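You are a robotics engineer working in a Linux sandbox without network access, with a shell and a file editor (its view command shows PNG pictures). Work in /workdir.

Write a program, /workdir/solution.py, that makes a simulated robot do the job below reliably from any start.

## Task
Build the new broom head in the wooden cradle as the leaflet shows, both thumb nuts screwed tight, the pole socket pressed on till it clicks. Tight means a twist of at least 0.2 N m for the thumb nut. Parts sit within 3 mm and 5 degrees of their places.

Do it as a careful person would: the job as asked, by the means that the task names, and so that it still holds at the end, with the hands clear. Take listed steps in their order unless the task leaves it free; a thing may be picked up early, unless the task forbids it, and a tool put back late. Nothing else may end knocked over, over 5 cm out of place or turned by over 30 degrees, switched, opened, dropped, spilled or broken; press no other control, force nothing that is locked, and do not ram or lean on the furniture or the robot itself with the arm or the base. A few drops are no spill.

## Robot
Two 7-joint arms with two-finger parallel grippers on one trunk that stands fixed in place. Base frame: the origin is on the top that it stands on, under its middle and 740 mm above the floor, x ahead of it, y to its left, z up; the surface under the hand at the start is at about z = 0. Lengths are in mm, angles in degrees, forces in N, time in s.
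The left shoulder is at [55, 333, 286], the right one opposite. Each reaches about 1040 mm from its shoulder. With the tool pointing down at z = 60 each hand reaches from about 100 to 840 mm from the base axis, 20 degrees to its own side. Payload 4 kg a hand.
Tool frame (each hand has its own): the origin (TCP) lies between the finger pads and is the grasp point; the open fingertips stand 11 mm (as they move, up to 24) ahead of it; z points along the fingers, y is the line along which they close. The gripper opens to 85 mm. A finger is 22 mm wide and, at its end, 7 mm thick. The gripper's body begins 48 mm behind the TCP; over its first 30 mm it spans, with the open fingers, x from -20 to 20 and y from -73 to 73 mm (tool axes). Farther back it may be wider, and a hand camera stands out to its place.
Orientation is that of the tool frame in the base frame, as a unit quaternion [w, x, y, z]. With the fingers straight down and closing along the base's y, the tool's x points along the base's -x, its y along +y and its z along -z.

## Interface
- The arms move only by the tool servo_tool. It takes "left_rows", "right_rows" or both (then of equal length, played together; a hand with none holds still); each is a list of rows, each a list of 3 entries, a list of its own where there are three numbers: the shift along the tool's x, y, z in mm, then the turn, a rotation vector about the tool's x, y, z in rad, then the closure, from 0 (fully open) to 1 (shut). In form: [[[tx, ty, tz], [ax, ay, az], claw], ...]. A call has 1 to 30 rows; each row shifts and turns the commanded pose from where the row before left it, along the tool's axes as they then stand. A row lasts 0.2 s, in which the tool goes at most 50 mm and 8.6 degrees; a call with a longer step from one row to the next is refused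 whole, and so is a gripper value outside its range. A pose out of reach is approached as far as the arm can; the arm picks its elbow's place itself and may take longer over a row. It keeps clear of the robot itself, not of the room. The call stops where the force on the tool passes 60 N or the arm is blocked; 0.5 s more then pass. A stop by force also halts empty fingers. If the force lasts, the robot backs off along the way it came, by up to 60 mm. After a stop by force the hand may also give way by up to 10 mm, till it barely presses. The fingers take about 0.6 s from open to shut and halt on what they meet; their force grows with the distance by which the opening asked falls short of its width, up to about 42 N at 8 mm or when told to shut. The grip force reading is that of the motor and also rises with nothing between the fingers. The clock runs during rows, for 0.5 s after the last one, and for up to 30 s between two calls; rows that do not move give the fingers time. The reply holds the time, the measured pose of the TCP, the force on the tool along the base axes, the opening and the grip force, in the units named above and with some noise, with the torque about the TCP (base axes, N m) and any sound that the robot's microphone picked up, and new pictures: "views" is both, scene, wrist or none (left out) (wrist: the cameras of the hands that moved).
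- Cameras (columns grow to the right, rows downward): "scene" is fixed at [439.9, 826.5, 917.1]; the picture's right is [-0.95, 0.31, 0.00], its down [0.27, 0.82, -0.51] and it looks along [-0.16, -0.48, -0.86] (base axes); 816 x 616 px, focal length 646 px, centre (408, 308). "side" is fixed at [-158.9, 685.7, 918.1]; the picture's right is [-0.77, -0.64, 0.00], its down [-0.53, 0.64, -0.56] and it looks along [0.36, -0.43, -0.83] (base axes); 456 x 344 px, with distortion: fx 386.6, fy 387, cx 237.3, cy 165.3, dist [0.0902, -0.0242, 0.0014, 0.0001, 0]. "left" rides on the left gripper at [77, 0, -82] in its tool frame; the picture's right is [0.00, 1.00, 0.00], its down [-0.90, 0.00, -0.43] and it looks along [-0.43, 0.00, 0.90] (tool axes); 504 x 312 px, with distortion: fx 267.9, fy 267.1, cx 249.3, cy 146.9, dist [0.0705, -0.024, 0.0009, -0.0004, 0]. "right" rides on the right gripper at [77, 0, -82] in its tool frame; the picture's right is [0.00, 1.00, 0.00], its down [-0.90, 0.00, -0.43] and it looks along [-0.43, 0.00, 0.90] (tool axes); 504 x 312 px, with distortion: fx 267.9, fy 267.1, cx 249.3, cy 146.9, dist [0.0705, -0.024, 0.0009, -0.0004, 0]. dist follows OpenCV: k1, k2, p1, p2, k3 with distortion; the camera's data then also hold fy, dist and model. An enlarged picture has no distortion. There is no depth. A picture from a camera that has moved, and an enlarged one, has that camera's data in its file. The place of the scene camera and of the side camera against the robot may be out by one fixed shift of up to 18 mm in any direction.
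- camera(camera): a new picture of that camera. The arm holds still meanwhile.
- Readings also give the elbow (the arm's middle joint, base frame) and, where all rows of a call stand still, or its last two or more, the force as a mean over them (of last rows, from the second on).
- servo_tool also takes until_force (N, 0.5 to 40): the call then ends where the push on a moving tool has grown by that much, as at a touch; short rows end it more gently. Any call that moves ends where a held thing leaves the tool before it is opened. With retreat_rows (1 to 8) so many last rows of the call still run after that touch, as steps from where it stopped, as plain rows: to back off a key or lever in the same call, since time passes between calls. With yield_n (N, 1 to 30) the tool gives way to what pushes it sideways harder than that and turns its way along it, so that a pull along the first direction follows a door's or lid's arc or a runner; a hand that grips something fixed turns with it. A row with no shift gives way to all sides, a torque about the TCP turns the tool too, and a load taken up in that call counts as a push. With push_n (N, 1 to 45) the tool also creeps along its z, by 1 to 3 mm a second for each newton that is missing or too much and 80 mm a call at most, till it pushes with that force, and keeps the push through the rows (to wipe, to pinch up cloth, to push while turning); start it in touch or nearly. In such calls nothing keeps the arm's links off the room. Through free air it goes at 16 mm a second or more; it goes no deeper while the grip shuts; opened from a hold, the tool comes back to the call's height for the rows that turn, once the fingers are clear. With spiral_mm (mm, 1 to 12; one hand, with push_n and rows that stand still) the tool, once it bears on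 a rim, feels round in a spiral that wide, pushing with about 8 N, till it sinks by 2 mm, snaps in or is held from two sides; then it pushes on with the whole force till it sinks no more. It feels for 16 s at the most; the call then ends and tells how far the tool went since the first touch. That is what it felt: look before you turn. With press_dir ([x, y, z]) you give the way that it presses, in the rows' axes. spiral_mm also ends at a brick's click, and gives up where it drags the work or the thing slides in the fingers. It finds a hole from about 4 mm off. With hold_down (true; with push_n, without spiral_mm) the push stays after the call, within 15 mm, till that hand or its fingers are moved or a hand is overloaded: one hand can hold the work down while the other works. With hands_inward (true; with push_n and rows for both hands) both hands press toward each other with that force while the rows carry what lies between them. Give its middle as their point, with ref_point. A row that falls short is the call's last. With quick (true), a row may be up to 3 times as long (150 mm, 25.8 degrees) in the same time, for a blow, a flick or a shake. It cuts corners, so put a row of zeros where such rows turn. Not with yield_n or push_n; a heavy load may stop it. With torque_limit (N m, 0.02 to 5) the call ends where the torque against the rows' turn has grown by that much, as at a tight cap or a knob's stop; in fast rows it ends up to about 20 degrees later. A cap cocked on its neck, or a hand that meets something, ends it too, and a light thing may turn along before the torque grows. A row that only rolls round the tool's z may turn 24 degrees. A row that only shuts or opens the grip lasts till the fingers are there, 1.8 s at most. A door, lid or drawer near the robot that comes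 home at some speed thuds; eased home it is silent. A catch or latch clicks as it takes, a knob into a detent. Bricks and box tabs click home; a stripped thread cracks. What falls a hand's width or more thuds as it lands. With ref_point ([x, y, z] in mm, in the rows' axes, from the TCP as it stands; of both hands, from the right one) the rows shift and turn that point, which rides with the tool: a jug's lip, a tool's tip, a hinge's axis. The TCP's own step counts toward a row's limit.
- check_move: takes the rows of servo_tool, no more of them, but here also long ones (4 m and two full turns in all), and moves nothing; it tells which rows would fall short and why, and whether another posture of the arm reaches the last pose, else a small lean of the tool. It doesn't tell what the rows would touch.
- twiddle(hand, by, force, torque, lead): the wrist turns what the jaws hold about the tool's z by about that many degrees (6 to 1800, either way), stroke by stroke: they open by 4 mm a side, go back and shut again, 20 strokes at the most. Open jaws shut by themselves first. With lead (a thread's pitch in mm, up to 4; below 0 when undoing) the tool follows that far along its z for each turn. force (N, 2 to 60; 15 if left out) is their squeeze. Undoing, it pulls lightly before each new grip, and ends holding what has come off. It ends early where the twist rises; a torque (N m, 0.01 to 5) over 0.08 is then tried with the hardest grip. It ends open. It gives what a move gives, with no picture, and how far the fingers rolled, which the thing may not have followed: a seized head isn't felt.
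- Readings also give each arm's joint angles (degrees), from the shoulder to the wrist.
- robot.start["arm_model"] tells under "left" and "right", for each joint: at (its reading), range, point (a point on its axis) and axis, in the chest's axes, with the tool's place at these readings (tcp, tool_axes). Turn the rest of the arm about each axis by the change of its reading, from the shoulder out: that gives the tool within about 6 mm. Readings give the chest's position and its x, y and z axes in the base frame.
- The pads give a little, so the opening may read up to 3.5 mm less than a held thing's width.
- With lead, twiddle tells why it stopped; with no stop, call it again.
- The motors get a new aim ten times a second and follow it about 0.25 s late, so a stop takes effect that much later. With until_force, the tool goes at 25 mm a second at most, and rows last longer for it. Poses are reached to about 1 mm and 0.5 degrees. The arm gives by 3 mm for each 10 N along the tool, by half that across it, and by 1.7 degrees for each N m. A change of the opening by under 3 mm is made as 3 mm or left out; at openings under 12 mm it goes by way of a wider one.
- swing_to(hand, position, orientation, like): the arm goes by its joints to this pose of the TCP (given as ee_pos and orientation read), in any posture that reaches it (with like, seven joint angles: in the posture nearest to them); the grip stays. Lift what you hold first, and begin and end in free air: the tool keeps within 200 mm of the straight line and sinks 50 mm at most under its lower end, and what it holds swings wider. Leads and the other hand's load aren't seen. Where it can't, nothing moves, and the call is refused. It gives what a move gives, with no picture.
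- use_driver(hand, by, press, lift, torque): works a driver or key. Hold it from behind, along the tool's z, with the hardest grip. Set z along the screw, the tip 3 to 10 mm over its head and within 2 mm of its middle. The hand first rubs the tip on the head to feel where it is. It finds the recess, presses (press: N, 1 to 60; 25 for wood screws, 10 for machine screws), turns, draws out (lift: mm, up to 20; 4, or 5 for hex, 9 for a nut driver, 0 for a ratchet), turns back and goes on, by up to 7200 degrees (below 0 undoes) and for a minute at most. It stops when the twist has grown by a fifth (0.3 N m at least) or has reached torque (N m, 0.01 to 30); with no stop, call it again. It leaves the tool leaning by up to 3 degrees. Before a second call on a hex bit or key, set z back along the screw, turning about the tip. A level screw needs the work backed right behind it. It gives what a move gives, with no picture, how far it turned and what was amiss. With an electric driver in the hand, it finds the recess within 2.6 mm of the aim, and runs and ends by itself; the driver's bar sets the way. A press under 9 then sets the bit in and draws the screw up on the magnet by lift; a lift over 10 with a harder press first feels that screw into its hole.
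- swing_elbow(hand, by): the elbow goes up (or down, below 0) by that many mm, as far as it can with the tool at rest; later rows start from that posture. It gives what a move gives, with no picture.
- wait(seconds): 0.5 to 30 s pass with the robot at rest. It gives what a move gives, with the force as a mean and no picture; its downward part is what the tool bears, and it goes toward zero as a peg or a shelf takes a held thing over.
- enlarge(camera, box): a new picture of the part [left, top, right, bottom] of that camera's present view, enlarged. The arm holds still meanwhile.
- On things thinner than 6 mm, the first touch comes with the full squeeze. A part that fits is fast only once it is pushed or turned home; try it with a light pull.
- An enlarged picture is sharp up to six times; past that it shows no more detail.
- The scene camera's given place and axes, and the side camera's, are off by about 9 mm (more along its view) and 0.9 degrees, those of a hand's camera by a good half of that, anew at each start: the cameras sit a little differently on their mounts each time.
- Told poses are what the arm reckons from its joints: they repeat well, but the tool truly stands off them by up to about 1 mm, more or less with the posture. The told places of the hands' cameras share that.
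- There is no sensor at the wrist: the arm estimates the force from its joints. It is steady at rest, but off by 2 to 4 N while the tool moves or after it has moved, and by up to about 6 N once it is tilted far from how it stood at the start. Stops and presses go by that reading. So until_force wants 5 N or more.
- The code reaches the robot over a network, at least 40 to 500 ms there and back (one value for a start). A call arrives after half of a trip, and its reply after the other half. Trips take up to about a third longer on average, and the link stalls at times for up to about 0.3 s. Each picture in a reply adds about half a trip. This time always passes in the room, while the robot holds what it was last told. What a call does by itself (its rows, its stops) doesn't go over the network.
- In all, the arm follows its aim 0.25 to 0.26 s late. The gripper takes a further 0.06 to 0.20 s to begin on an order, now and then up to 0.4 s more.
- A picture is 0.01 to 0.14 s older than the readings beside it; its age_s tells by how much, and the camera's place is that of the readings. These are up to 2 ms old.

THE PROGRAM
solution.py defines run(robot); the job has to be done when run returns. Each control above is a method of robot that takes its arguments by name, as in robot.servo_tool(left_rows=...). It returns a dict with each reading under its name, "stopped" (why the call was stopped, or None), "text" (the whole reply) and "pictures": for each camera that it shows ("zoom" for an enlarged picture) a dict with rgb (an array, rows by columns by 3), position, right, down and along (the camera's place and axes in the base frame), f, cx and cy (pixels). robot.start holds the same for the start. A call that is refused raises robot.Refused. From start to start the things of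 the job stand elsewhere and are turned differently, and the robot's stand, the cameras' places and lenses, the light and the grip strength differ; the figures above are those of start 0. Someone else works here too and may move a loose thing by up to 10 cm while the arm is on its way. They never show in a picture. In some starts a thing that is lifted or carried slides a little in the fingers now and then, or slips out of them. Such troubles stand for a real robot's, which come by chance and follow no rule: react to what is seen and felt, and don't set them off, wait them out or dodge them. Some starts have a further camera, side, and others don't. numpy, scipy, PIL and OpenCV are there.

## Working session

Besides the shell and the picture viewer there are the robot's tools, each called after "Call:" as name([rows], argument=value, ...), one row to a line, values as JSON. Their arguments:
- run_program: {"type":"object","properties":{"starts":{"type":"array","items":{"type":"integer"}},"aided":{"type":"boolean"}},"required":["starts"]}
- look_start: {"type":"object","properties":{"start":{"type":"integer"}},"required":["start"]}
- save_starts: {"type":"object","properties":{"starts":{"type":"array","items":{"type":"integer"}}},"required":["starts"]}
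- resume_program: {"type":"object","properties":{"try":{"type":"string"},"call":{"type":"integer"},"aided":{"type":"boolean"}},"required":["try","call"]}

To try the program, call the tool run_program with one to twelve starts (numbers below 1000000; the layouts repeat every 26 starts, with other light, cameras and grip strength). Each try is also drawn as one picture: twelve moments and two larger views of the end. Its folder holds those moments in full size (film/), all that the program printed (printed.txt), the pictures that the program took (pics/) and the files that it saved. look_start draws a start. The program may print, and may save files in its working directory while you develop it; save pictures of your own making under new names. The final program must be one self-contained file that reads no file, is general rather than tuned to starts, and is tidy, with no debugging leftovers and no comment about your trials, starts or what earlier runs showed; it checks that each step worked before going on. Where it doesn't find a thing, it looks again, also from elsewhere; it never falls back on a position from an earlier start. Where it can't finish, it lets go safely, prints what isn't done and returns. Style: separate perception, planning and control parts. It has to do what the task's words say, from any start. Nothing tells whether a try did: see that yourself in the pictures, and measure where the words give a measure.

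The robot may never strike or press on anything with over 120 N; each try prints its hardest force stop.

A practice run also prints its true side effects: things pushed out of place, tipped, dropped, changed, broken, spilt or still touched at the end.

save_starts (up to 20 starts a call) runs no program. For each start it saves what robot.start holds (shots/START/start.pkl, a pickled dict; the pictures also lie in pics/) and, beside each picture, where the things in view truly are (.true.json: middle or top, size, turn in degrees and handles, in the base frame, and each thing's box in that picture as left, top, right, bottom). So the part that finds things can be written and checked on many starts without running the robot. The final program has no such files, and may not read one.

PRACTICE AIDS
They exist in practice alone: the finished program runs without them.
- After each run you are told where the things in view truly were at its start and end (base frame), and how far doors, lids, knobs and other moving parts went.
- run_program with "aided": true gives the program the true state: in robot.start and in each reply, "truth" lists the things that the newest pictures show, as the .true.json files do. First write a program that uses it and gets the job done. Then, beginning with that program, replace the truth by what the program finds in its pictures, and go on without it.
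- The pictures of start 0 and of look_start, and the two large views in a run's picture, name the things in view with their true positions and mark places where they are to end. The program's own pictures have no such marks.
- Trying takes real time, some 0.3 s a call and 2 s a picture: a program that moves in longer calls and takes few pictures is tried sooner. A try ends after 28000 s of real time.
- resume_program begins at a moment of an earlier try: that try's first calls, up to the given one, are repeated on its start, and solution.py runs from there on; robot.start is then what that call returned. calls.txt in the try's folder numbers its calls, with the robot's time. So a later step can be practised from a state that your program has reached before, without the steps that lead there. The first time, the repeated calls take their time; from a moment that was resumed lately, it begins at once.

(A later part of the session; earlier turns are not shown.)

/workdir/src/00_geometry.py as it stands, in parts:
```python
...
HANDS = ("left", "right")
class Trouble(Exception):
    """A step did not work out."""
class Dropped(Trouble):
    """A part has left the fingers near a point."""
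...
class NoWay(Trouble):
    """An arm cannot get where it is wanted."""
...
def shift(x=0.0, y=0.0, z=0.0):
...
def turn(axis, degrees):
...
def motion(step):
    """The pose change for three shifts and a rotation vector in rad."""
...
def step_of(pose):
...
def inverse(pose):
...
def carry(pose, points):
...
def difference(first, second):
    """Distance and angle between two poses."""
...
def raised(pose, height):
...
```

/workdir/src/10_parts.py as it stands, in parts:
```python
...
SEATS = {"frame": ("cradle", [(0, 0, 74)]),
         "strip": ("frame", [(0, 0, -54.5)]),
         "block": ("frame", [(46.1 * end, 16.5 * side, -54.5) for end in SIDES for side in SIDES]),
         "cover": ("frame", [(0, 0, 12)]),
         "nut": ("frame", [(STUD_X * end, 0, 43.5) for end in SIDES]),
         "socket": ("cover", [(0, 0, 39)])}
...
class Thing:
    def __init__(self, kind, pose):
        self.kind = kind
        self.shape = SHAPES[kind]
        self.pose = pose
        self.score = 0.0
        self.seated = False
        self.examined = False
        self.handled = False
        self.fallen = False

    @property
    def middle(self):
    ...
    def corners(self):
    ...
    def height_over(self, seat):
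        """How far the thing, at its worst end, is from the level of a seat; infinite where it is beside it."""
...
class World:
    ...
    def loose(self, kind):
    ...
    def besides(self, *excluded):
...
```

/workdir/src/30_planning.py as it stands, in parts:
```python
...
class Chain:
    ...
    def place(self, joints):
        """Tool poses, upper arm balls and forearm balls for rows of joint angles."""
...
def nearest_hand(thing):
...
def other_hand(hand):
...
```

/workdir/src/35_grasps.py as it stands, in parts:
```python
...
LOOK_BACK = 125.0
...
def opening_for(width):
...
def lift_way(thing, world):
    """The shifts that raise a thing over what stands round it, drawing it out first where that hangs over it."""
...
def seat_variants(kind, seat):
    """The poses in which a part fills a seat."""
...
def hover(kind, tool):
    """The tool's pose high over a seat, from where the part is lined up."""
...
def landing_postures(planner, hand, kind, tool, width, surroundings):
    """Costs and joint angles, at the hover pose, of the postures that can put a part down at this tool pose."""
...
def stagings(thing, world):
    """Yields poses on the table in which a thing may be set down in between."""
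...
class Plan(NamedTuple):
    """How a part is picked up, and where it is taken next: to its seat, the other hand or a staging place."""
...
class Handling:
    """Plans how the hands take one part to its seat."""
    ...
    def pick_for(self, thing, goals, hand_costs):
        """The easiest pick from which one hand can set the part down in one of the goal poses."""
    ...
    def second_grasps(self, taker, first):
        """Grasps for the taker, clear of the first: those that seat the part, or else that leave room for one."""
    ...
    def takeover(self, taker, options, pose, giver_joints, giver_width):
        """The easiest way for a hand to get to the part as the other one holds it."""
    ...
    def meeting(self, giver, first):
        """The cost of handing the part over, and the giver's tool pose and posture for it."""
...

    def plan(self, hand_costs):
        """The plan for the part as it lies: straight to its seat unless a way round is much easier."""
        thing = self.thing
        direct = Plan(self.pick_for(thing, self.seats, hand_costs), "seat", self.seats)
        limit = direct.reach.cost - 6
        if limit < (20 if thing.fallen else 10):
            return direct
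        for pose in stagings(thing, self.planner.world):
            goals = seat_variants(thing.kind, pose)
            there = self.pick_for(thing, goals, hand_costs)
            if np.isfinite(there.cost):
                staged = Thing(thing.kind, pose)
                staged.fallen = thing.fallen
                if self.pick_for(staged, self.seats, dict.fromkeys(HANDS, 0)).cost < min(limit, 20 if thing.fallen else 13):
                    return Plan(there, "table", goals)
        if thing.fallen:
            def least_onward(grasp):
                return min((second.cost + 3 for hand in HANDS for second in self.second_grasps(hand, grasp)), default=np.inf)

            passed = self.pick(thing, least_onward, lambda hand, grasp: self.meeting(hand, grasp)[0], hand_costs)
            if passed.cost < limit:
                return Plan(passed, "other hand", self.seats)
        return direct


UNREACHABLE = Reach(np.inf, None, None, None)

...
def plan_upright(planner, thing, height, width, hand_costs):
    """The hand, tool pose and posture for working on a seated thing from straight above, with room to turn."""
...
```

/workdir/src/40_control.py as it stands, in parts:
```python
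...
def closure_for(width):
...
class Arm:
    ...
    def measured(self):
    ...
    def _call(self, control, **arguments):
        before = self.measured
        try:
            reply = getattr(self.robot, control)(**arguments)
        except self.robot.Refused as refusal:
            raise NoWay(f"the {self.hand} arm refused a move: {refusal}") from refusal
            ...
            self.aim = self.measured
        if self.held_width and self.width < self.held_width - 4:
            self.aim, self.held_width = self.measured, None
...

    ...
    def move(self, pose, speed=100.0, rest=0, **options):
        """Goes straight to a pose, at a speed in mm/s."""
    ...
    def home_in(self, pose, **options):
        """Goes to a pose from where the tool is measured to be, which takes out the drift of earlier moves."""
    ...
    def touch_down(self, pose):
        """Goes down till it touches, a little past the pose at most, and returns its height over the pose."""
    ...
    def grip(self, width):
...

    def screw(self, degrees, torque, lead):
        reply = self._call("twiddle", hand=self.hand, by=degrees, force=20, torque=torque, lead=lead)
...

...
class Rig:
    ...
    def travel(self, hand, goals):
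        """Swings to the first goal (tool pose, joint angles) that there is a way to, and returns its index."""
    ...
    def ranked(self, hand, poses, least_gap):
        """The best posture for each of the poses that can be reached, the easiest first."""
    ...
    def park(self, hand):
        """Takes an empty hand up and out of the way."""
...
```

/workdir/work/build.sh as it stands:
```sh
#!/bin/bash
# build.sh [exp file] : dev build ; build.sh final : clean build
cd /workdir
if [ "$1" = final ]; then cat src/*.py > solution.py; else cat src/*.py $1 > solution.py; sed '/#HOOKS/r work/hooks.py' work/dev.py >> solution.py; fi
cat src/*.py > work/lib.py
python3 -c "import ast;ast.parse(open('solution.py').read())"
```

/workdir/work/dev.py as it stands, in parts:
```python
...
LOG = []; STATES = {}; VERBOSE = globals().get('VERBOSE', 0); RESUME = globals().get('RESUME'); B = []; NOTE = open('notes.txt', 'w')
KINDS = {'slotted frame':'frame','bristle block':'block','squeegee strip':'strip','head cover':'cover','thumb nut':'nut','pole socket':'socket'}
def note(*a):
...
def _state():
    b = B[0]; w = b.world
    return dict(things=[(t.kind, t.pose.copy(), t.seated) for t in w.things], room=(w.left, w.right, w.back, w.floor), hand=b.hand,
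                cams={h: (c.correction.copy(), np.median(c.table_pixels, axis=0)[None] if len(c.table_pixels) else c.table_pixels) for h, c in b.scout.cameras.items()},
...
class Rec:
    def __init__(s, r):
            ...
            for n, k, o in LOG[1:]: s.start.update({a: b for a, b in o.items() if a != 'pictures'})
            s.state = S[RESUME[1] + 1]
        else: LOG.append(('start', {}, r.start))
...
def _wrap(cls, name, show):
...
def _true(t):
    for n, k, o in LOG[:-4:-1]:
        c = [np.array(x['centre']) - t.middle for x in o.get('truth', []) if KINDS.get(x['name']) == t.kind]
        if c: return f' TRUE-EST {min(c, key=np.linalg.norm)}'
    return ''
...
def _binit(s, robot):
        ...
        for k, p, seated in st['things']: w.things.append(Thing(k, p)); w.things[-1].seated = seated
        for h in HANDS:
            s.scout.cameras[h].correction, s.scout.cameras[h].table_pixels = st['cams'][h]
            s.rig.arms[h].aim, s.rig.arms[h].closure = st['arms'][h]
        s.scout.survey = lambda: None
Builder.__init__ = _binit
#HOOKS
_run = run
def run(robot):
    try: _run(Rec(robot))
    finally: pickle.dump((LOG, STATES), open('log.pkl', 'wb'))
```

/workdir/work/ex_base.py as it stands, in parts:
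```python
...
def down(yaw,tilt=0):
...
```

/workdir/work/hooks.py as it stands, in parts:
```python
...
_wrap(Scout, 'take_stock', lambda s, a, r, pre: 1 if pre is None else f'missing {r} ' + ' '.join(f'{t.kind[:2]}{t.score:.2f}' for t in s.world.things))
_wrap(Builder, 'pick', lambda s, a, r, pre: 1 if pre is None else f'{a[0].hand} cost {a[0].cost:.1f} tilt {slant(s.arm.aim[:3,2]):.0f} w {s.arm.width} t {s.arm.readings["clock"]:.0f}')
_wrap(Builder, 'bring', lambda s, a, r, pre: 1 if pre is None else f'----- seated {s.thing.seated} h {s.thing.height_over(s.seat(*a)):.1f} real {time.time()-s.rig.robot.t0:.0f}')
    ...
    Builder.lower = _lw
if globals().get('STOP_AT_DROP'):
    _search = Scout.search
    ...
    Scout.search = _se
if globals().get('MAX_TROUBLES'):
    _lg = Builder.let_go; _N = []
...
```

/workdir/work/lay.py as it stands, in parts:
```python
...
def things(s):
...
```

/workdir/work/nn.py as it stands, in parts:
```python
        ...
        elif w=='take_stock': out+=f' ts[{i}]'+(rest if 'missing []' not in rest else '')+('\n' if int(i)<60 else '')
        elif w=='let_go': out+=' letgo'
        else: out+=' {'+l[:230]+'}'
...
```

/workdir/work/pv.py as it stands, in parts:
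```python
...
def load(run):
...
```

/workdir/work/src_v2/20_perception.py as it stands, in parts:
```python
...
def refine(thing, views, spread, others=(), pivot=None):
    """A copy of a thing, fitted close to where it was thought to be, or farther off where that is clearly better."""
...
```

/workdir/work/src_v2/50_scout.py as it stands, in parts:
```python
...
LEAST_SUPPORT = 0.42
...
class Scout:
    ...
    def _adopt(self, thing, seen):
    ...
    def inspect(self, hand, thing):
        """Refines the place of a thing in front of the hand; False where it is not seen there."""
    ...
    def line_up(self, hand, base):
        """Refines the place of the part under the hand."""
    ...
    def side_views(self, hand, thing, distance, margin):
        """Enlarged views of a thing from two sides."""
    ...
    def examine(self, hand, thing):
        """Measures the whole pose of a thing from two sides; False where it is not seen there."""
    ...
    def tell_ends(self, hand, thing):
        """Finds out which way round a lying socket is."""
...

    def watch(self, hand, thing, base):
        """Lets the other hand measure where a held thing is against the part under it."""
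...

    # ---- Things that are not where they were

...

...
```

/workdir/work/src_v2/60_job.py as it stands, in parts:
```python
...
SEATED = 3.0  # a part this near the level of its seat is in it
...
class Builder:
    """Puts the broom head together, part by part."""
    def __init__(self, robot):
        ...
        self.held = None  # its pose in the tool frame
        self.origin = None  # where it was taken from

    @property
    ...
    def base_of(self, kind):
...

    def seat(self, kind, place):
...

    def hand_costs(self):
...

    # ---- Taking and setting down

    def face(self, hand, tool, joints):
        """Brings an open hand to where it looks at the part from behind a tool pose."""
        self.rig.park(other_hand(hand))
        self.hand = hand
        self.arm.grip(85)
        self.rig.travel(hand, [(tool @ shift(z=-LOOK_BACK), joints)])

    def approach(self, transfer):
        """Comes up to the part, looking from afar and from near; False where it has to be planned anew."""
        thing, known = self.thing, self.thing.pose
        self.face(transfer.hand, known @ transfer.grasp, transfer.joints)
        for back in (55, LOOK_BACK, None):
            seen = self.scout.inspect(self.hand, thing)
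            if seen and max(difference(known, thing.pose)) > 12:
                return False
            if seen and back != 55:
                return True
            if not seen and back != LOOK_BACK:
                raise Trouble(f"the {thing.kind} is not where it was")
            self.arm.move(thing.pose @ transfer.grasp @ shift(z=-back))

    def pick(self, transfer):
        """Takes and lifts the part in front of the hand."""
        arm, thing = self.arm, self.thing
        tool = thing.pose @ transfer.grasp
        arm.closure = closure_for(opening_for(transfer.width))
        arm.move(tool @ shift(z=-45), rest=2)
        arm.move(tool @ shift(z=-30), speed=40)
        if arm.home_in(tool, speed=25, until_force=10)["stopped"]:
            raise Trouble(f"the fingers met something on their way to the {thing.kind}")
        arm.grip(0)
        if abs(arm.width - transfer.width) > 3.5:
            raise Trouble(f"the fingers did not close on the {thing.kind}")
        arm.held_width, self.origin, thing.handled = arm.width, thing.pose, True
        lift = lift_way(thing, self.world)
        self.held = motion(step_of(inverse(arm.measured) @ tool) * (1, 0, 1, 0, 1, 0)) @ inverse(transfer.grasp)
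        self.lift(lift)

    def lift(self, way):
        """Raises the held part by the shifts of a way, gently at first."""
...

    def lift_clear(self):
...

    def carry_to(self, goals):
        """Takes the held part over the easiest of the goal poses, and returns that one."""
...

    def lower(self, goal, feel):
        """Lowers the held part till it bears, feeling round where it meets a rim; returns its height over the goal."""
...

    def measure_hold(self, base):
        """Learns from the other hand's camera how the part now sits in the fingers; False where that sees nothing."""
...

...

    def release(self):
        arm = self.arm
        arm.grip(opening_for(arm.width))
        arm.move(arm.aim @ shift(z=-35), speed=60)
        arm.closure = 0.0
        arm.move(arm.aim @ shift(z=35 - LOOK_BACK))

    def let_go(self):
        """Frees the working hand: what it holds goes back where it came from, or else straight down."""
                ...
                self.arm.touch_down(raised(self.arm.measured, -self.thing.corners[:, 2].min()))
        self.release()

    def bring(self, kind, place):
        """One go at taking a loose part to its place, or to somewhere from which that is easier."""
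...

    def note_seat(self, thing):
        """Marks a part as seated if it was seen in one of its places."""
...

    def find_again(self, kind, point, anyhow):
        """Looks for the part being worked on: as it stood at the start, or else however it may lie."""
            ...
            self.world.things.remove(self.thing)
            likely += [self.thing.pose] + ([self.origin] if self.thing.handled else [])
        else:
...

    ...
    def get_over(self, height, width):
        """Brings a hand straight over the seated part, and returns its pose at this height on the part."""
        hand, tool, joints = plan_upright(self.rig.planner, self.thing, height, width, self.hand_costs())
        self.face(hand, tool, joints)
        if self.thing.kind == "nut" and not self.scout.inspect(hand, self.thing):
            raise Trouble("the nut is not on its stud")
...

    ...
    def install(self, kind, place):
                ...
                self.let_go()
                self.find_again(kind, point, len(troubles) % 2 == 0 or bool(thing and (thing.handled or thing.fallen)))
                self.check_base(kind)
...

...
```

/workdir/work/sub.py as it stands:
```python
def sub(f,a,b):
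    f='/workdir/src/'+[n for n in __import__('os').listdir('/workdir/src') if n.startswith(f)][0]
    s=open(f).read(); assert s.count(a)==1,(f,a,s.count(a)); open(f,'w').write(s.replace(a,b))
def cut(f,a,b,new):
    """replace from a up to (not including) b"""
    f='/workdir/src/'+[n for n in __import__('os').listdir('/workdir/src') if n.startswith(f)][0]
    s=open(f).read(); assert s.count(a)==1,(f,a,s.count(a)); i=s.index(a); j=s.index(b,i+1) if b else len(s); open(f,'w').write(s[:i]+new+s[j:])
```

```bash
cd /workdir/work; cat > a.py <<'E'
from sub import *
cut('35','    def plan(self, hand_costs)','UNREACHABLE = ','''    def by_way_of_table(self, hand_costs, limit):
        """A plan to set the part down where it can be picked for its seat at a cost under the limit, or None."""
        for pose in stagings(self.thing, self.planner.world):
            goals, staged = seat_variants(self.thing.kind, pose), Thing(self.thing.kind, pose)
            there, staged.fallen = self.pick_for(self.thing, goals, hand_costs), self.thing.fallen
            if there.hand and self.pick_for(staged, self.seats, dict.fromkeys(HANDS, 0)).cost < limit:
                return Plan(there, "table", goals)
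        return None

    def by_way_of_other_hand(self, hand_costs, limit):
        """A plan to hand the part over at a cost under the limit, or None."""
        def least_onward(grasp):
            return min((second.cost + 3 for hand in HANDS for second in self.second_grasps(hand, grasp)),
                       default=np.inf)

        reach = self.pick(self.thing, least_onward, lambda hand, grasp: self.meeting(hand, grasp)[0], hand_costs)
        return Plan(reach, "other hand", self.seats) if reach.cost < limit else None

    def plan(self, hand_costs):
        """The plan for the part as it lies: straight to its seat unless a way round is much easier."""
        thing = self.thing
        direct = Plan(self.pick_for(thing, self.seats, hand_costs), "seat", self.seats)
        limit = direct.reach.cost - 6
        if limit < (20 if thing.fallen else 10) or not self.pick(thing, lambda _: 0, lambda *_: 0, hand_costs).hand:
            return direct
        return (self.by_way_of_table(hand_costs, min(limit, 20 if thing.fallen else 13))
                or thing.fallen and self.by_way_of_other_hand(hand_costs, limit) or direct)


''')
cut('50','    def watch(self','    # ---- Things that are not','''    def watch(self, hand, thing, base=None):
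        """Lets the other hand measure where a held thing is: against the part under it, where one is given."""
        views = self.side_views(other_hand(hand), thing, 360, 30)
        pads = self.rig.arms[hand].measured @ shift(z=12)
        seen = refine(thing, views, [10, 2, 12, 1, 8, 1], self.world.besides(thing), pads)
        seen_base = base and refine(base, views, [3, 3, 1, 0, 0, 1], self.world.besides(base, thing))
        if base and seen_base.score > LEAST_SUPPORT:
            seen.pose = base.pose @ inverse(seen_base.pose) @ seen.pose
        return self._adopt(thing, seen)

''')
cut('60','    # ---- Taking and setting down','    def lift(self, way)','''    # ---- Taking and setting down

    def face(self, hand, tool, joints):
        """Brings an open hand to where it looks at the part from behind a tool pose."""
        self.rig.park(other_hand(hand))
        self.rig.arms[hand].grip(85)
        self.rig.travel(hand, [(tool @ shift(z=-LOOK_BACK), joints)])

    def approach(self, reach):
        """Comes up to the part, looking from afar and from near; False where it has to be planned anew."""
        thing, known, self.hand = self.thing, self.thing.pose, reach.hand
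        self.face(reach.hand, known @ reach.grasp.pose, reach.joints)
        for back in (55, LOOK_BACK, None):
            seen = self.scout.inspect(self.hand, thing)
            if seen and max(difference(known, thing.pose)) > 12:
                return False
            if seen and back != 55:
                return True
            if not seen and back != LOOK_BACK:
                raise Trouble(f"the {thing.kind} is not where it was")
            self.arm.move(thing.pose @ reach.grasp.pose @ shift(z=-back))

    def close_on(self, reach):
        """Grips the part in front of a hand, which becomes the working one."""
        arm, thing, grasp = self.rig.arms[reach.hand], self.thing, reach.grasp
        tool = thing.pose @ grasp.pose
        arm.closure = closure_for(opening_for(grasp.width))
        arm.move(tool @ shift(z=-45), rest=2)
        arm.move(tool @ shift(z=-30), speed=40)
        if arm.home_in(tool, speed=25, until_force=10)["stopped"]:
            raise Trouble(f"the fingers met something on their way to the {thing.kind}")
        arm.grip(0)
        if abs(arm.width - grasp.width) > 3.5 or arm.width < 1.5:
            raise Trouble(f"the fingers did not close on the {thing.kind}")
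        self.hand, arm.held_width, thing.handled = reach.hand, arm.width, True
        self.held = motion(step_of(inverse(arm.measured) @ tool) * (1, 0, 1, 0, 1, 0)) @ inverse(grasp.pose)

    def pick(self, reach):
        """Takes and lifts the part in front of the hand."""
        self.close_on(reach)
        self.thing.origins.append(self.thing.pose)
        self.lift(lift_way(self.thing, self.world))

''')
cut('60','    def carry_to(self','    def lower(self','''    def carry(self, goals):
        """Swings the held part to the first goal (tool pose, joint angles) there is a way to; returns its index."""
        thing, balls = self.thing, self.thing.shape.balls()
        self.world.things.remove(thing)
        self.rig.loads[self.hand] = np.c_[carry(self.held, balls[:, :3]), balls[:, 3]]
        try:
            return self.rig.travel(self.hand, goals)
        finally:
            thing.pose = self.arm.measured @ self.held
            self.world.things.append(thing)
            self.rig.loads[self.hand] = np.zeros((0, 4))

    def carry_over(self, goals):
        """Takes the held part over the easiest of the goal poses, and returns that one."""
        arm, kind, options = self.arm, self.thing.kind, []
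        surroundings = self.rig.surroundings(self.hand, [self.thing])
        for goal in goals:
            tool = goal @ inverse(self.held)
            costs, joints = landing_postures(self.rig.planner, self.hand, kind, tool, arm.width, surroundings)
            if len(costs):
                costs = costs + np.abs(joints - arm.joints).max(1) / 120
                options.append((costs.min(), goal, hover(kind, tool), joints[costs.argmin()]))
        options.sort(key=lambda option: option[0])
        return options[self.carry([option[2:] for option in options])][1]

    def hand_over(self, handling, grasp):
        """Passes the held part to the other hand, and returns that one's grasp."""
        giver, taker, thing = self.arm, self.rig.arms[other_hand(self.hand)], self.thing
        _, tool, joints = handling.meeting(giver.hand, grasp._replace(pose=inverse(self.held)))
        self.carry([] if tool is None else [(tool, joints)])
        if not self.measure_hold():
            raise Trouble(f"the {thing.kind} was not seen in the fingers")
        options = handling.second_grasps(taker.hand, grasp._replace(pose=inverse(self.held)))
        reach = handling.takeover(taker.hand, options, thing.pose, giver.joints, giver.width)
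        if not reach.hand:
            raise NoWay(f"the other hand cannot get at the {thing.kind}")
        self.face(taker.hand, thing.pose @ reach.grasp.pose, reach.joints)
        try:
            self.close_on(reach)
        finally:
            idle = self.rig.arms[other_hand(self.hand)]
            idle.release()
            self.rig.park(idle.hand)
        return reach.grasp

''')
cut('60','    def measure_hold','    def note_seat','''    def measure_hold(self, base=None):
        """Learns from the other hand's camera how the part now sits in the fingers; False where that sees nothing."""
        self.thing.pose = self.arm.measured @ self.held
        seen = self.scout.watch(self.hand, self.thing, base)
        self.held = inverse(self.arm.measured) @ self.thing.pose
        return seen

    def insert(self, goal):
        """Brings the held part into its seat. Where it stops off its level, the other hand looks why."""
        thing, base = self.thing, self.base_of(self.thing.kind)
        on_base = inverse(base.pose) @ goal
        for _ in range(3):
            if thing.kind != "frame":
                self.scout.line_up(self.hand, base)
            goal = base.pose @ on_base
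            if abs(self.lower(goal, feel=True)) < 2.5:
                return
            seen = self.measure_hold(base)
            self.rig.park(other_hand(self.hand))
            if seen and thing.height_over(goal) < SEATED:
                return
            self.lift_clear()
        raise Trouble(f"the {thing.kind} did not go into its place")

    def set_down(self, goal):
        """Sets the held part down away from the broom head."""
        self.lower(goal, feel=goal[2, 3] > 3 and goal[2, 2] > 0.9)
        self.thing.pose[2, 3] = goal[2, 3]

    def let_go(self):
        """Frees the working hand: what it holds goes back to where it was taken from, or else straight down."""
        if self.arm.held_width:
            try:
                self.rig.park(other_hand(self.hand))
                self.lift_clear()
                self.set_down(self.carry_over(self.thing.origins))
            except Dropped:
                pass
            except Trouble:
                self.arm.touch_down(raised(self.arm.measured, -self.thing.corners[:, 2].min()))
        self.arm.release()

    def choose(self, kind, place):
        """The handling and the plan for the loose part that is easiest to take to a place."""
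        for thing in self.world.loose(kind):
            if kind == "socket" and not thing.examined:
                self.thing = thing
                if not self.scout.tell_ends(nearest_hand(thing), thing):
                    raise Trouble(f"the {kind} is not where it was")
                thing.examined = True
        handlings = [Handling(self.rig.planner, thing, self.seat(kind, place)) for thing in self.world.loose(kind)]
        plans = [(handling, handling.plan(self.hand_costs())) for handling in handlings]
        if not any(plan.reach.hand for _, plan in plans):
            raise NoWay(f"no {kind} was found that a hand can take")
        return min(plans, key=lambda pair: pair[1].reach.cost)

    def bring(self, kind, place):
        """One go at taking a loose part to its place, or to somewhere from which that is easier."""
        handling, (reach, route, goals) = self.choose(kind, place)
        self.thing = handling.thing
        if not self.approach(reach):
            return
        self.pick(reach)
        if route == "table":
            self.set_down(self.carry_over(goals))
            self.arm.release()
            if self.thing.fallen:
                self.find_again(kind, self.thing.middle, anyhow=True)
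            return
        if route == "other hand":
            grasp = self.hand_over(handling, reach.grasp)
            if not (grasp.seating or self.hand_over(handling, grasp).seating):
                raise Trouble(f"no hand got a fit grip on the {kind}")
        self.insert(self.carry_over(goals))
        self.arm.release()
        if not self.scout.examine(self.hand, self.thing):
            raise Trouble(f"the {kind} is not where it was let go")
        self.note_seat(self.thing)

''')
sub('60','''[self.thing.pose] + ([self.origin] if self.thing.handled else [])''','''[self.thing.pose, *self.thing.origins]''')
sub('60','''        self.origin = None  # where it was taken from
''','')
sub('60','''self.hand, arm.held_width, thing.handled = reach.hand, arm.width, True''','''self.hand, arm.held_width = reach.hand, arm.width''')
sub('60','''(thing.handled or thing.fallen)''','''(thing.origins or thing.fallen)''')
sub('10','''        self.handled = False
        self.fallen = False
''','''        self.fallen = False
        self.origins = []  # the poses from which it has been picked up
''')
sub('60','''        hand, tool, joints = plan_upright(self.rig.planner, self.thing, height, width, self.hand_costs())
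        self.face(hand, tool, joints)
        if self.thing.kind == "nut" and not self.scout.inspect(hand, self.thing):''','''        self.hand, tool, joints = plan_upright(self.rig.planner, self.thing, height, width, self.hand_costs())
        self.face(self.hand, tool, joints)
        if self.thing.kind == "nut" and not self.scout.inspect(self.hand, self.thing):''')
sub('60','''        self.release()
        if not self.scout.examine(self.hand, thing):
            thing.seated''','''        self.arm.release()
        if not self.scout.examine(self.hand, thing):
            thing.seated''')
sub('40','''    def screw(self''','''    def release(self):
        """Opens the fingers and backs off along them."""
        self.grip(opening_for(self.width))
        self.move(self.aim @ shift(z=-35), speed=60)
        self.closure = 0.0
        self.move(self.aim @ shift(z=35 - LOOK_BACK))

    def screw(self''')
sub('40','''self.width < self.held_width - 4:''','''self.width < max(self.held_width - 4, 1):''')
E
python3 a.py; grep -n "handled\|carry_to\|self.release" ../src/*.py; python3 - <<'E'
import pickle
L,S=pickle.load(open('/workdir/runs/016_start7/log.pkl','rb'))
for i,(n,k,o) in enumerate(L):
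    if o.get('stopped') and 'left the' in o['stopped'] or 'thud' in o.get('text',''): print(i,n,o['stopped'],o['left_gripper_width'],o['right_gripper_width'],[l for l in o['text'].split('\n') if 'heard' in l])
print(len(L))
E
python3 nn.py 016_start7; tail -15 ../runs/016_start7/calls.txt
```

```text
240 swing_to stopped (right hand): the held thing left the tool; the commanded pose is now the measured one 85.1 0.0 ['heard: thud']
250
== 016_start7
[240]    483s/798 swing r [208.7, 29.4, 204.0] w 0.0 j7 36.2 F[0.7, 0.3, -0.1] M[-0.07, 0.22, 0.02]  stopped (right hand): the held thing left the tool; the commanded pose is now the measured one heard: thud
 ts[15]
 ts[41]
 in.82e0.5 in.84e0.6 pick[51]l0 td0.5 wa.78e1.7 ex.89e0.3 True h 0.0 r192
 in.79e0.9 in.83e1.1 pick[82]l0 li.70e0.5 td0.6 wa.78e1.7 ex.87e0.8 True h 0.0 r277
 in.81e0.3 in.87e0.5 pick[117]l0 li.70e1.1 td0.9 wa.74e1.0 ex.77e0.8 True h 0.0 r419
 in.88e0.3 in.85e0.6 pick[155]l15 li.79e0.6 td18.3 ~ td6.6 ~ td6.3 wa.62E[-0.6,-2.2,0.7] ex.70e0.4 True h 0.0 r614
 in.85e0.5 in.84e0.4 pick[201]r0 li.75e0.5 td11.9 ~ td0.1 wa.56E[2.4,2.5,0.4] ex.72e0.3 True h 0.0 r774
 in.87e0.8 in.86e0.8 pick[239]r0 [240]bring TROUBLE the part slipped out of the fingers letgo
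235 474.4 s servo_tool
236 476.3 s servo_tool
237 477.5 s servo_tool
238 478.9 s servo_tool
239 479.9 s servo_tool
240 483.4 s swing_to
241 484.3 s servo_tool
242 485.6 s servo_tool
243 487.4 s servo_tool
244 489.3 s swing_to
245 489.4 s camera
246 491.3 s swing_to
247 491.4 s camera
248 494.0 s swing_to
249 494.1 s camera
```

```bash
cd /workdir/work; cat > a.py <<'E'
from sub import *
sub('40','''        if self.held_width and self.width < max(self.held_width - 4, 1):''','''        if self.held_width and (self.width < self.held_width - 4 or "left the tool" in (reply["stopped"] or "")):''')
s=open('dev.py').read()
s=s.replace("room=(w.left,","extra=[dict(examined=t.examined, fallen=t.fallen, origins=list(t.origins)) for t in w.things], room=(w.left,")
s=s.replace("        for h in HANDS:\n            s.scout.cameras","        for t, e in zip(w.things, st.get('extra', [])): vars(t).update(e)\n        for h in HANDS:\n            s.scout.cameras")
s=s.replace("""        c = [np.array(x['centre']) - t.middle for x in o.get('truth', []) if KINDS.get(x['name']) == t.kind]
        if c: return f' TRUE-EST {min(c, key=np.linalg.norm)}'""","""        c = [(np.array(x['centre']) - t.middle, x) for x in o.get('truth', []) if KINDS.get(x['name']) == t.kind]
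        if c:
            d, x = min(c, key=lambda e: np.linalg.norm(e[0]))
            return f' TRUE-EST {d}' + (f" tilt {x.get('tilt')}/{np.degrees(np.arccos(np.clip(t.pose[2, 2], -1, 1))):.0f}" if t.fallen else '')""")
open('dev.py','w').write(s)
s=open('hooks.py').read()
i=s.index("if globals().get('STOP_AT_DROP')");j=s.index("if globals().get('MAX_TROUBLES')")
s=s[:i]+'''_wrap(Scout, 'make_sure', lambda s, a, r, pre: a[0].middle if pre is None else f'{pre} -> ' + (f'{r.score:.2f} {r.middle}' + _true(r) if r else 'None'))
_wrap(Scout, 'find_fallen', lambda s, a, r, pre: 1 if pre is None else f'{a[1]} {bool(r)}')
_wrap(Handling, 'plan', lambda s, a, r, pre: time.time() if pre is None else f'{r.route} {r.reach.hand} {r.reach.cost:.1f} w{r.reach.grasp and r.reach.grasp.width} {time.time() - pre:.0f}s' if s.thing.fallen or r.route != 'seat' else '')
_wrap(Builder, 'hand_over', lambda s, a, r, pre: 1 if pre is None else f'{s.hand} w {s.arm.width} t {s.arm.readings["clock"]:.0f}')
if globals().get('LOST'):
    _bring = Builder.bring; _L = [LOST]
    def _br(s, kind, place):
        if _L:
            _L.pop(); s.thing = min(s.world.loose(kind), key=lambda t: np.linalg.norm(t.middle - s.arm.measured[:3, 3])); s.thing.origins.append(s.thing.pose)
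            raise Dropped(s.arm.measured[:3, 3] if LOST == 1 else np.array(LOST))
        return _bring(s, kind, place)
    Builder.bring = _br
if globals().get('DROP'):
    _carry = Builder.carry
    def _ca(s, goals):
        todo = DROP.get(s.thing.kind)
        frac = todo.pop(0) if todo else None
        if frac is None: return _carry(s, goals)
        frac, lean = frac if isinstance(frac, tuple) else (frac, 0)
        joints = s.arm.joints + frac * (goals[0][1] - s.arm.joints); chain = s.rig.planner.chains[s.hand]
        _carry(s, s.rig.ranked(s.hand, [raised(chain.place(joints)[0][0], dz) @ turn('x', lean) for dz in (20, 60)], 10)[:2])
        s.arm.grip(85); s.arm.move(s.arm.aim, rest=4); note('DROPPED at', s.arm.measured[:3, 3])
        raise Dropped(s.arm.measured[:3, 3])
    Builder.carry = _ca
if globals().get('STOP_AFTER'):
    _inst = Builder.install
    def _in(s, kind, place):
        if kind == STOP_AFTER: raise SystemExit('stop')
        _inst(s, kind, place)
    Builder.install = _in
'''+s[j:]
s=s.replace("f'{a[0].hand} cost","f'{a[0].hand} cost")
open('hooks.py','w').write(s)
s=open('nn.py').read()
s=s.replace("        elif w=='let_go'","        elif w=='plan' and not rest: pass\n        elif w=='let_go'").replace("(\\w+) (.*)","(\\w+) ?(.*)")
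open('nn.py','w').write(s)
E
python3 a.py; cat > exp0.py <<'E'
RESUME = ('016_start7', 240)
LOST = 1
MAX_TROUBLES = 3
STOP_AFTER = 'cover'
E
./build.sh work/exp0.py
```

```text
(no output)
```

Call:
resume_program(try="016_start7", call=240, aided=true)

```text
start 7: the program crashed; ended at 610 s after 70 calls; force stops 0; side effects: none; picture: runs/017_start7/film.png
truly, at the start (base frame, mm): slotted frame middle [417.0, -57.0, 25.0], turned -83.0 degrees; bristle block middle [223.0, 256.0, 50.0], turned -73.0 degrees; bristle block middle [277.0, 272.0, 50.0], turned -73.0 degrees; bristle block middle [253.0, 160.0, 50.0], turned -73.0 degrees; bristle block middle [306.0, 177.0, 50.0], turned -73.0 degrees; squeegee strip middle [421.0, 267.0, 50.0], turned -91.0 degrees; head cover middle [318.0, -391.0, 23.0], turned -1.0 degrees; thumb nut middle [534.0, -331.0, 8.0], turned -78.0 degrees; thumb nut middle [427.0, -286.0, 8.0], turned -48.0 degrees; pole socket middle [341.0, -293.0, 15.0], turned -113.0 degrees; leaflet middle [612.0, -52.0, 133.0], turned -91.0 degrees; strip holder middle [420.0, 267.0, 15.0], turned -91.0 degrees; refill carton middle [660.0, -530.0, 60.0], turned -96.0 degrees; bristle holder middle [265.0, 216.0, 18.0], turned -73.0 degrees
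truly, at the end (base frame, mm): slotted frame middle [301.0, -89.0, 99.0], turned -90.0 degrees; bristle block middle [318.0, -43.0, 64.0], turned -90.0 degrees; bristle block middle [285.0, -43.0, 64.0], turned 90.0 degrees; bristle block middle [284.0, -136.0, 64.0], turned -90.0 degrees; bristle block middle [318.0, -135.0, 64.0], turned -90.0 degrees; squeegee strip middle [301.0, -88.0, 64.0], turned 90.0 degrees; head cover middle [318.0, -391.0, 23.0], turned -1.0 degrees; thumb nut middle [534.0, -331.0, 8.0], turned -78.0 degrees; thumb nut middle [427.0, -286.0, 8.0], turned -48.0 degrees; pole socket middle [341.0, -293.0, 15.0], turned -113.0 degrees; leaflet middle [612.0, -52.0, 133.0], turned -91.0 degrees; bristle holder middle [265.0, 216.0, 18.0], turned -73.0 degrees; strip holder middle [421.0, 267.0, 15.0], turned -91.0 degrees
stop
```

```bash
cd /workdir; python3 work/nn.py 017_start7; cat runs/017_start7/printed.txt | tail
```

```text
== 017_start7
 letgo {[257] make_sure [ 152.7 -105.     6.6] -> 0.74 [ 152.4 -104.5    6.3] TRUE-EST [-0.4 -0.5 -0.3] tilt 87/87} {[257] find_fallen block True} ex.80e0.6 {[263] plan other hand left 4.4 w67.4 2s} in.76e0.3 in.75e0.4 pick[277]l0 wa.79e1.0 {[295] hand_over right w 9.9 t 589} li.73e0.5 td1. ex.80e1.1 True h 0.0 r192

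stop
```

View /workdir/runs/017_start7/film.png

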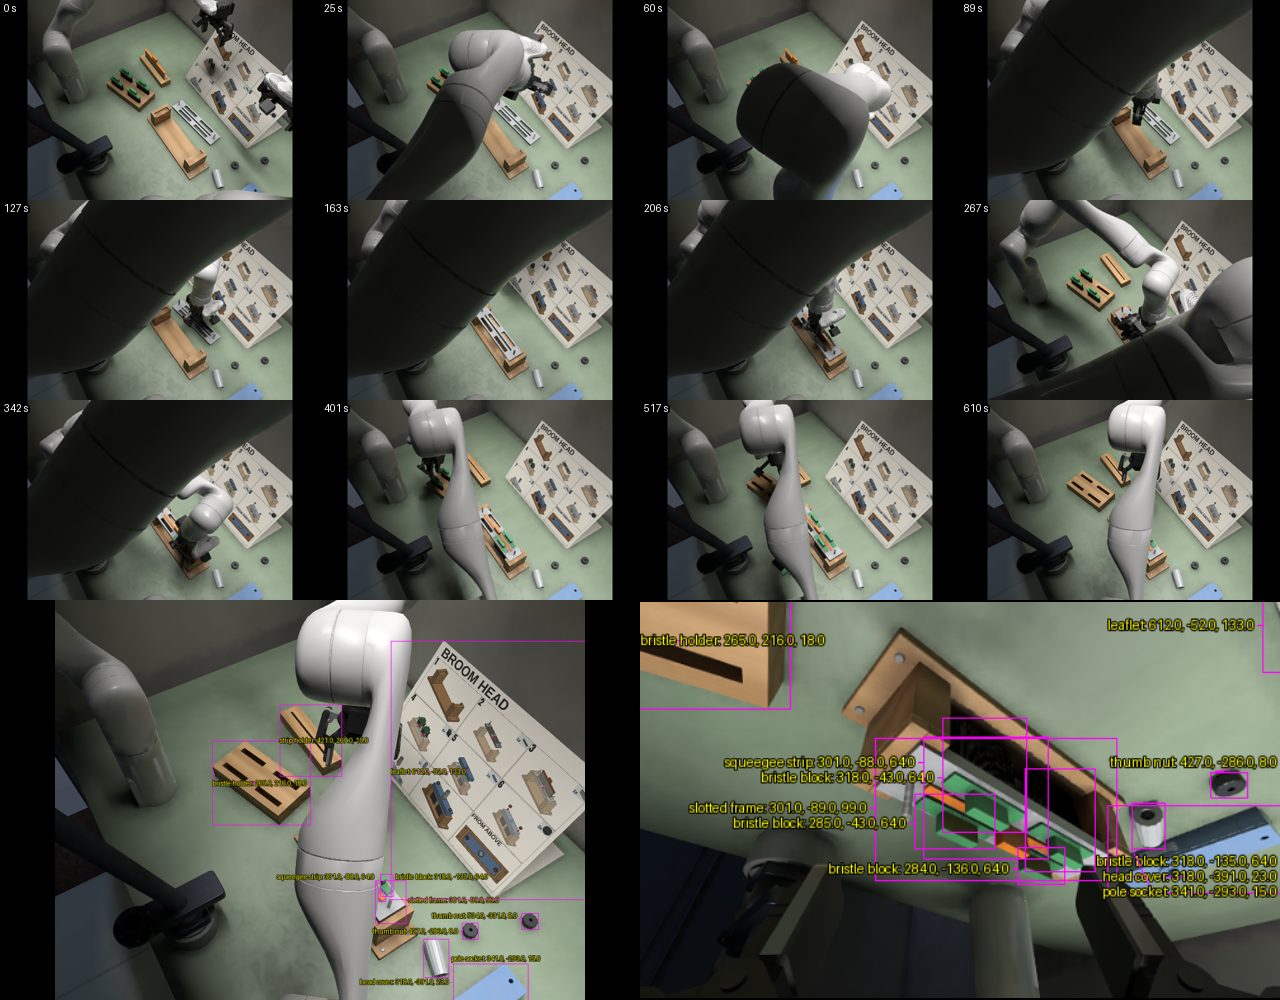

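```bash
cd /workdir/work; tail -2 ../runs/017_start7/calls.txt; python3 - <<'E'
s=open('dev.py').read()
s=s.replace("s.state = S[RESUME[1] + 1]","s.state = S.get(RESUME[1] + 1) or S[RESUME[1]]")
s=s.replace("        s.scout.survey = lambda: None","        s.scout.survey = lambda: None\n        if not globals().get('LOST'):\n            for k in SEATS:\n                for t in w.loose(k): s.note_seat(t)")
s=s.replace("    finally: pickle.dump","    finally: STATES[len(LOG)] = _state(); pickle.dump")
open('dev.py','w').write(s)
E
cat > exp0.py <<'E'
RESUME = ('017_start7', 310)
MAX_TROUBLES = 3
TALK = 1
E
./build.sh work/exp0.py
```

```text
309 609.5 s camera
310 609.6 s enlarge
```

Call:
resume_program(try="017_start7", call=310, aided=true)

```text
start 7: the program crashed; ended at 1475 s after 362 calls; force stops 0; side effects: none; picture: runs/018_start7/film.png
truly, at the start (base frame, mm): slotted frame middle [417.0, -57.0, 25.0], turned -83.0 degrees; bristle block middle [223.0, 256.0, 50.0], turned -73.0 degrees; bristle block middle [277.0, 272.0, 50.0], turned -73.0 degrees; bristle block middle [253.0, 160.0, 50.0], turned -73.0 degrees; bristle block middle [306.0, 177.0, 50.0], turned -73.0 degrees; squeegee strip middle [421.0, 267.0, 50.0], turned -91.0 degrees; head cover middle [318.0, -391.0, 23.0], turned -1.0 degrees; thumb nut middle [534.0, -331.0, 8.0], turned -78.0 degrees; thumb nut middle [427.0, -286.0, 8.0], turned -48.0 degrees; pole socket middle [341.0, -293.0, 15.0], turned -113.0 degrees; leaflet middle [612.0, -52.0, 133.0], turned -91.0 degrees; strip holder middle [420.0, 267.0, 15.0], turned -91.0 degrees; refill carton middle [660.0, -530.0, 60.0], turned -96.0 degrees; bristle holder middle [265.0, 216.0, 18.0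], turned -73.0 degrees
truly, at the end (base frame, mm): slotted frame middle [299.0, -89.0, 102.0], turned -91.0 degrees; bristle block middle [311.0, -43.0, 66.0], turned -91.0 degrees; bristle block middle [138.0, -60.0, 6.0], turned -4.0 degrees; bristle block middle [310.0, -135.0, 66.0], turned -91.0 degrees; squeegee strip middle [294.0, -89.0, 68.0], turned 89.0 degrees; head cover middle [300.0, -89.0, 112.0], turned 89.0 degrees; thumb nut middle [304.0, 13.0, 124.0], turned -75.0 degrees; thumb nut middle [300.0, -191.0, 124.0], turned -47.0 degrees; pole socket middle [305.0, -89.0, 148.0], turned 119.0 degrees; leaflet middle [612.0, -52.0, 133.0], turned -91.0 degrees; bristle holder middle [265.0, 216.0, 18.0], turned -73.0 degrees; strip holder middle [421.0, 267.0, 15.0], turned -91.0 degrees
Traceback (most recent call last):
  File "solution.py", line 2368, in run
    try: _run(Rec(robot))
         ~~~~^^^^^^^^^^^^
  File "solution.py", line 2222, in run
    Builder(robot).build()
    ~~~~~~~~~~~~~~~~~~~~^^
  File "solution.py", line 2216, in build
    self.install(kind, place)
    ~~~~~~~~~~~~^^^^^^^^^^^^^
  File "solution.py", line 2210, in install
    raise Trouble(f"the {kind} could not be fitted" + (f": {troubles[-1]}" if troubles else ""))
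<run_path>.Trouble: the socket could not be fitted
```

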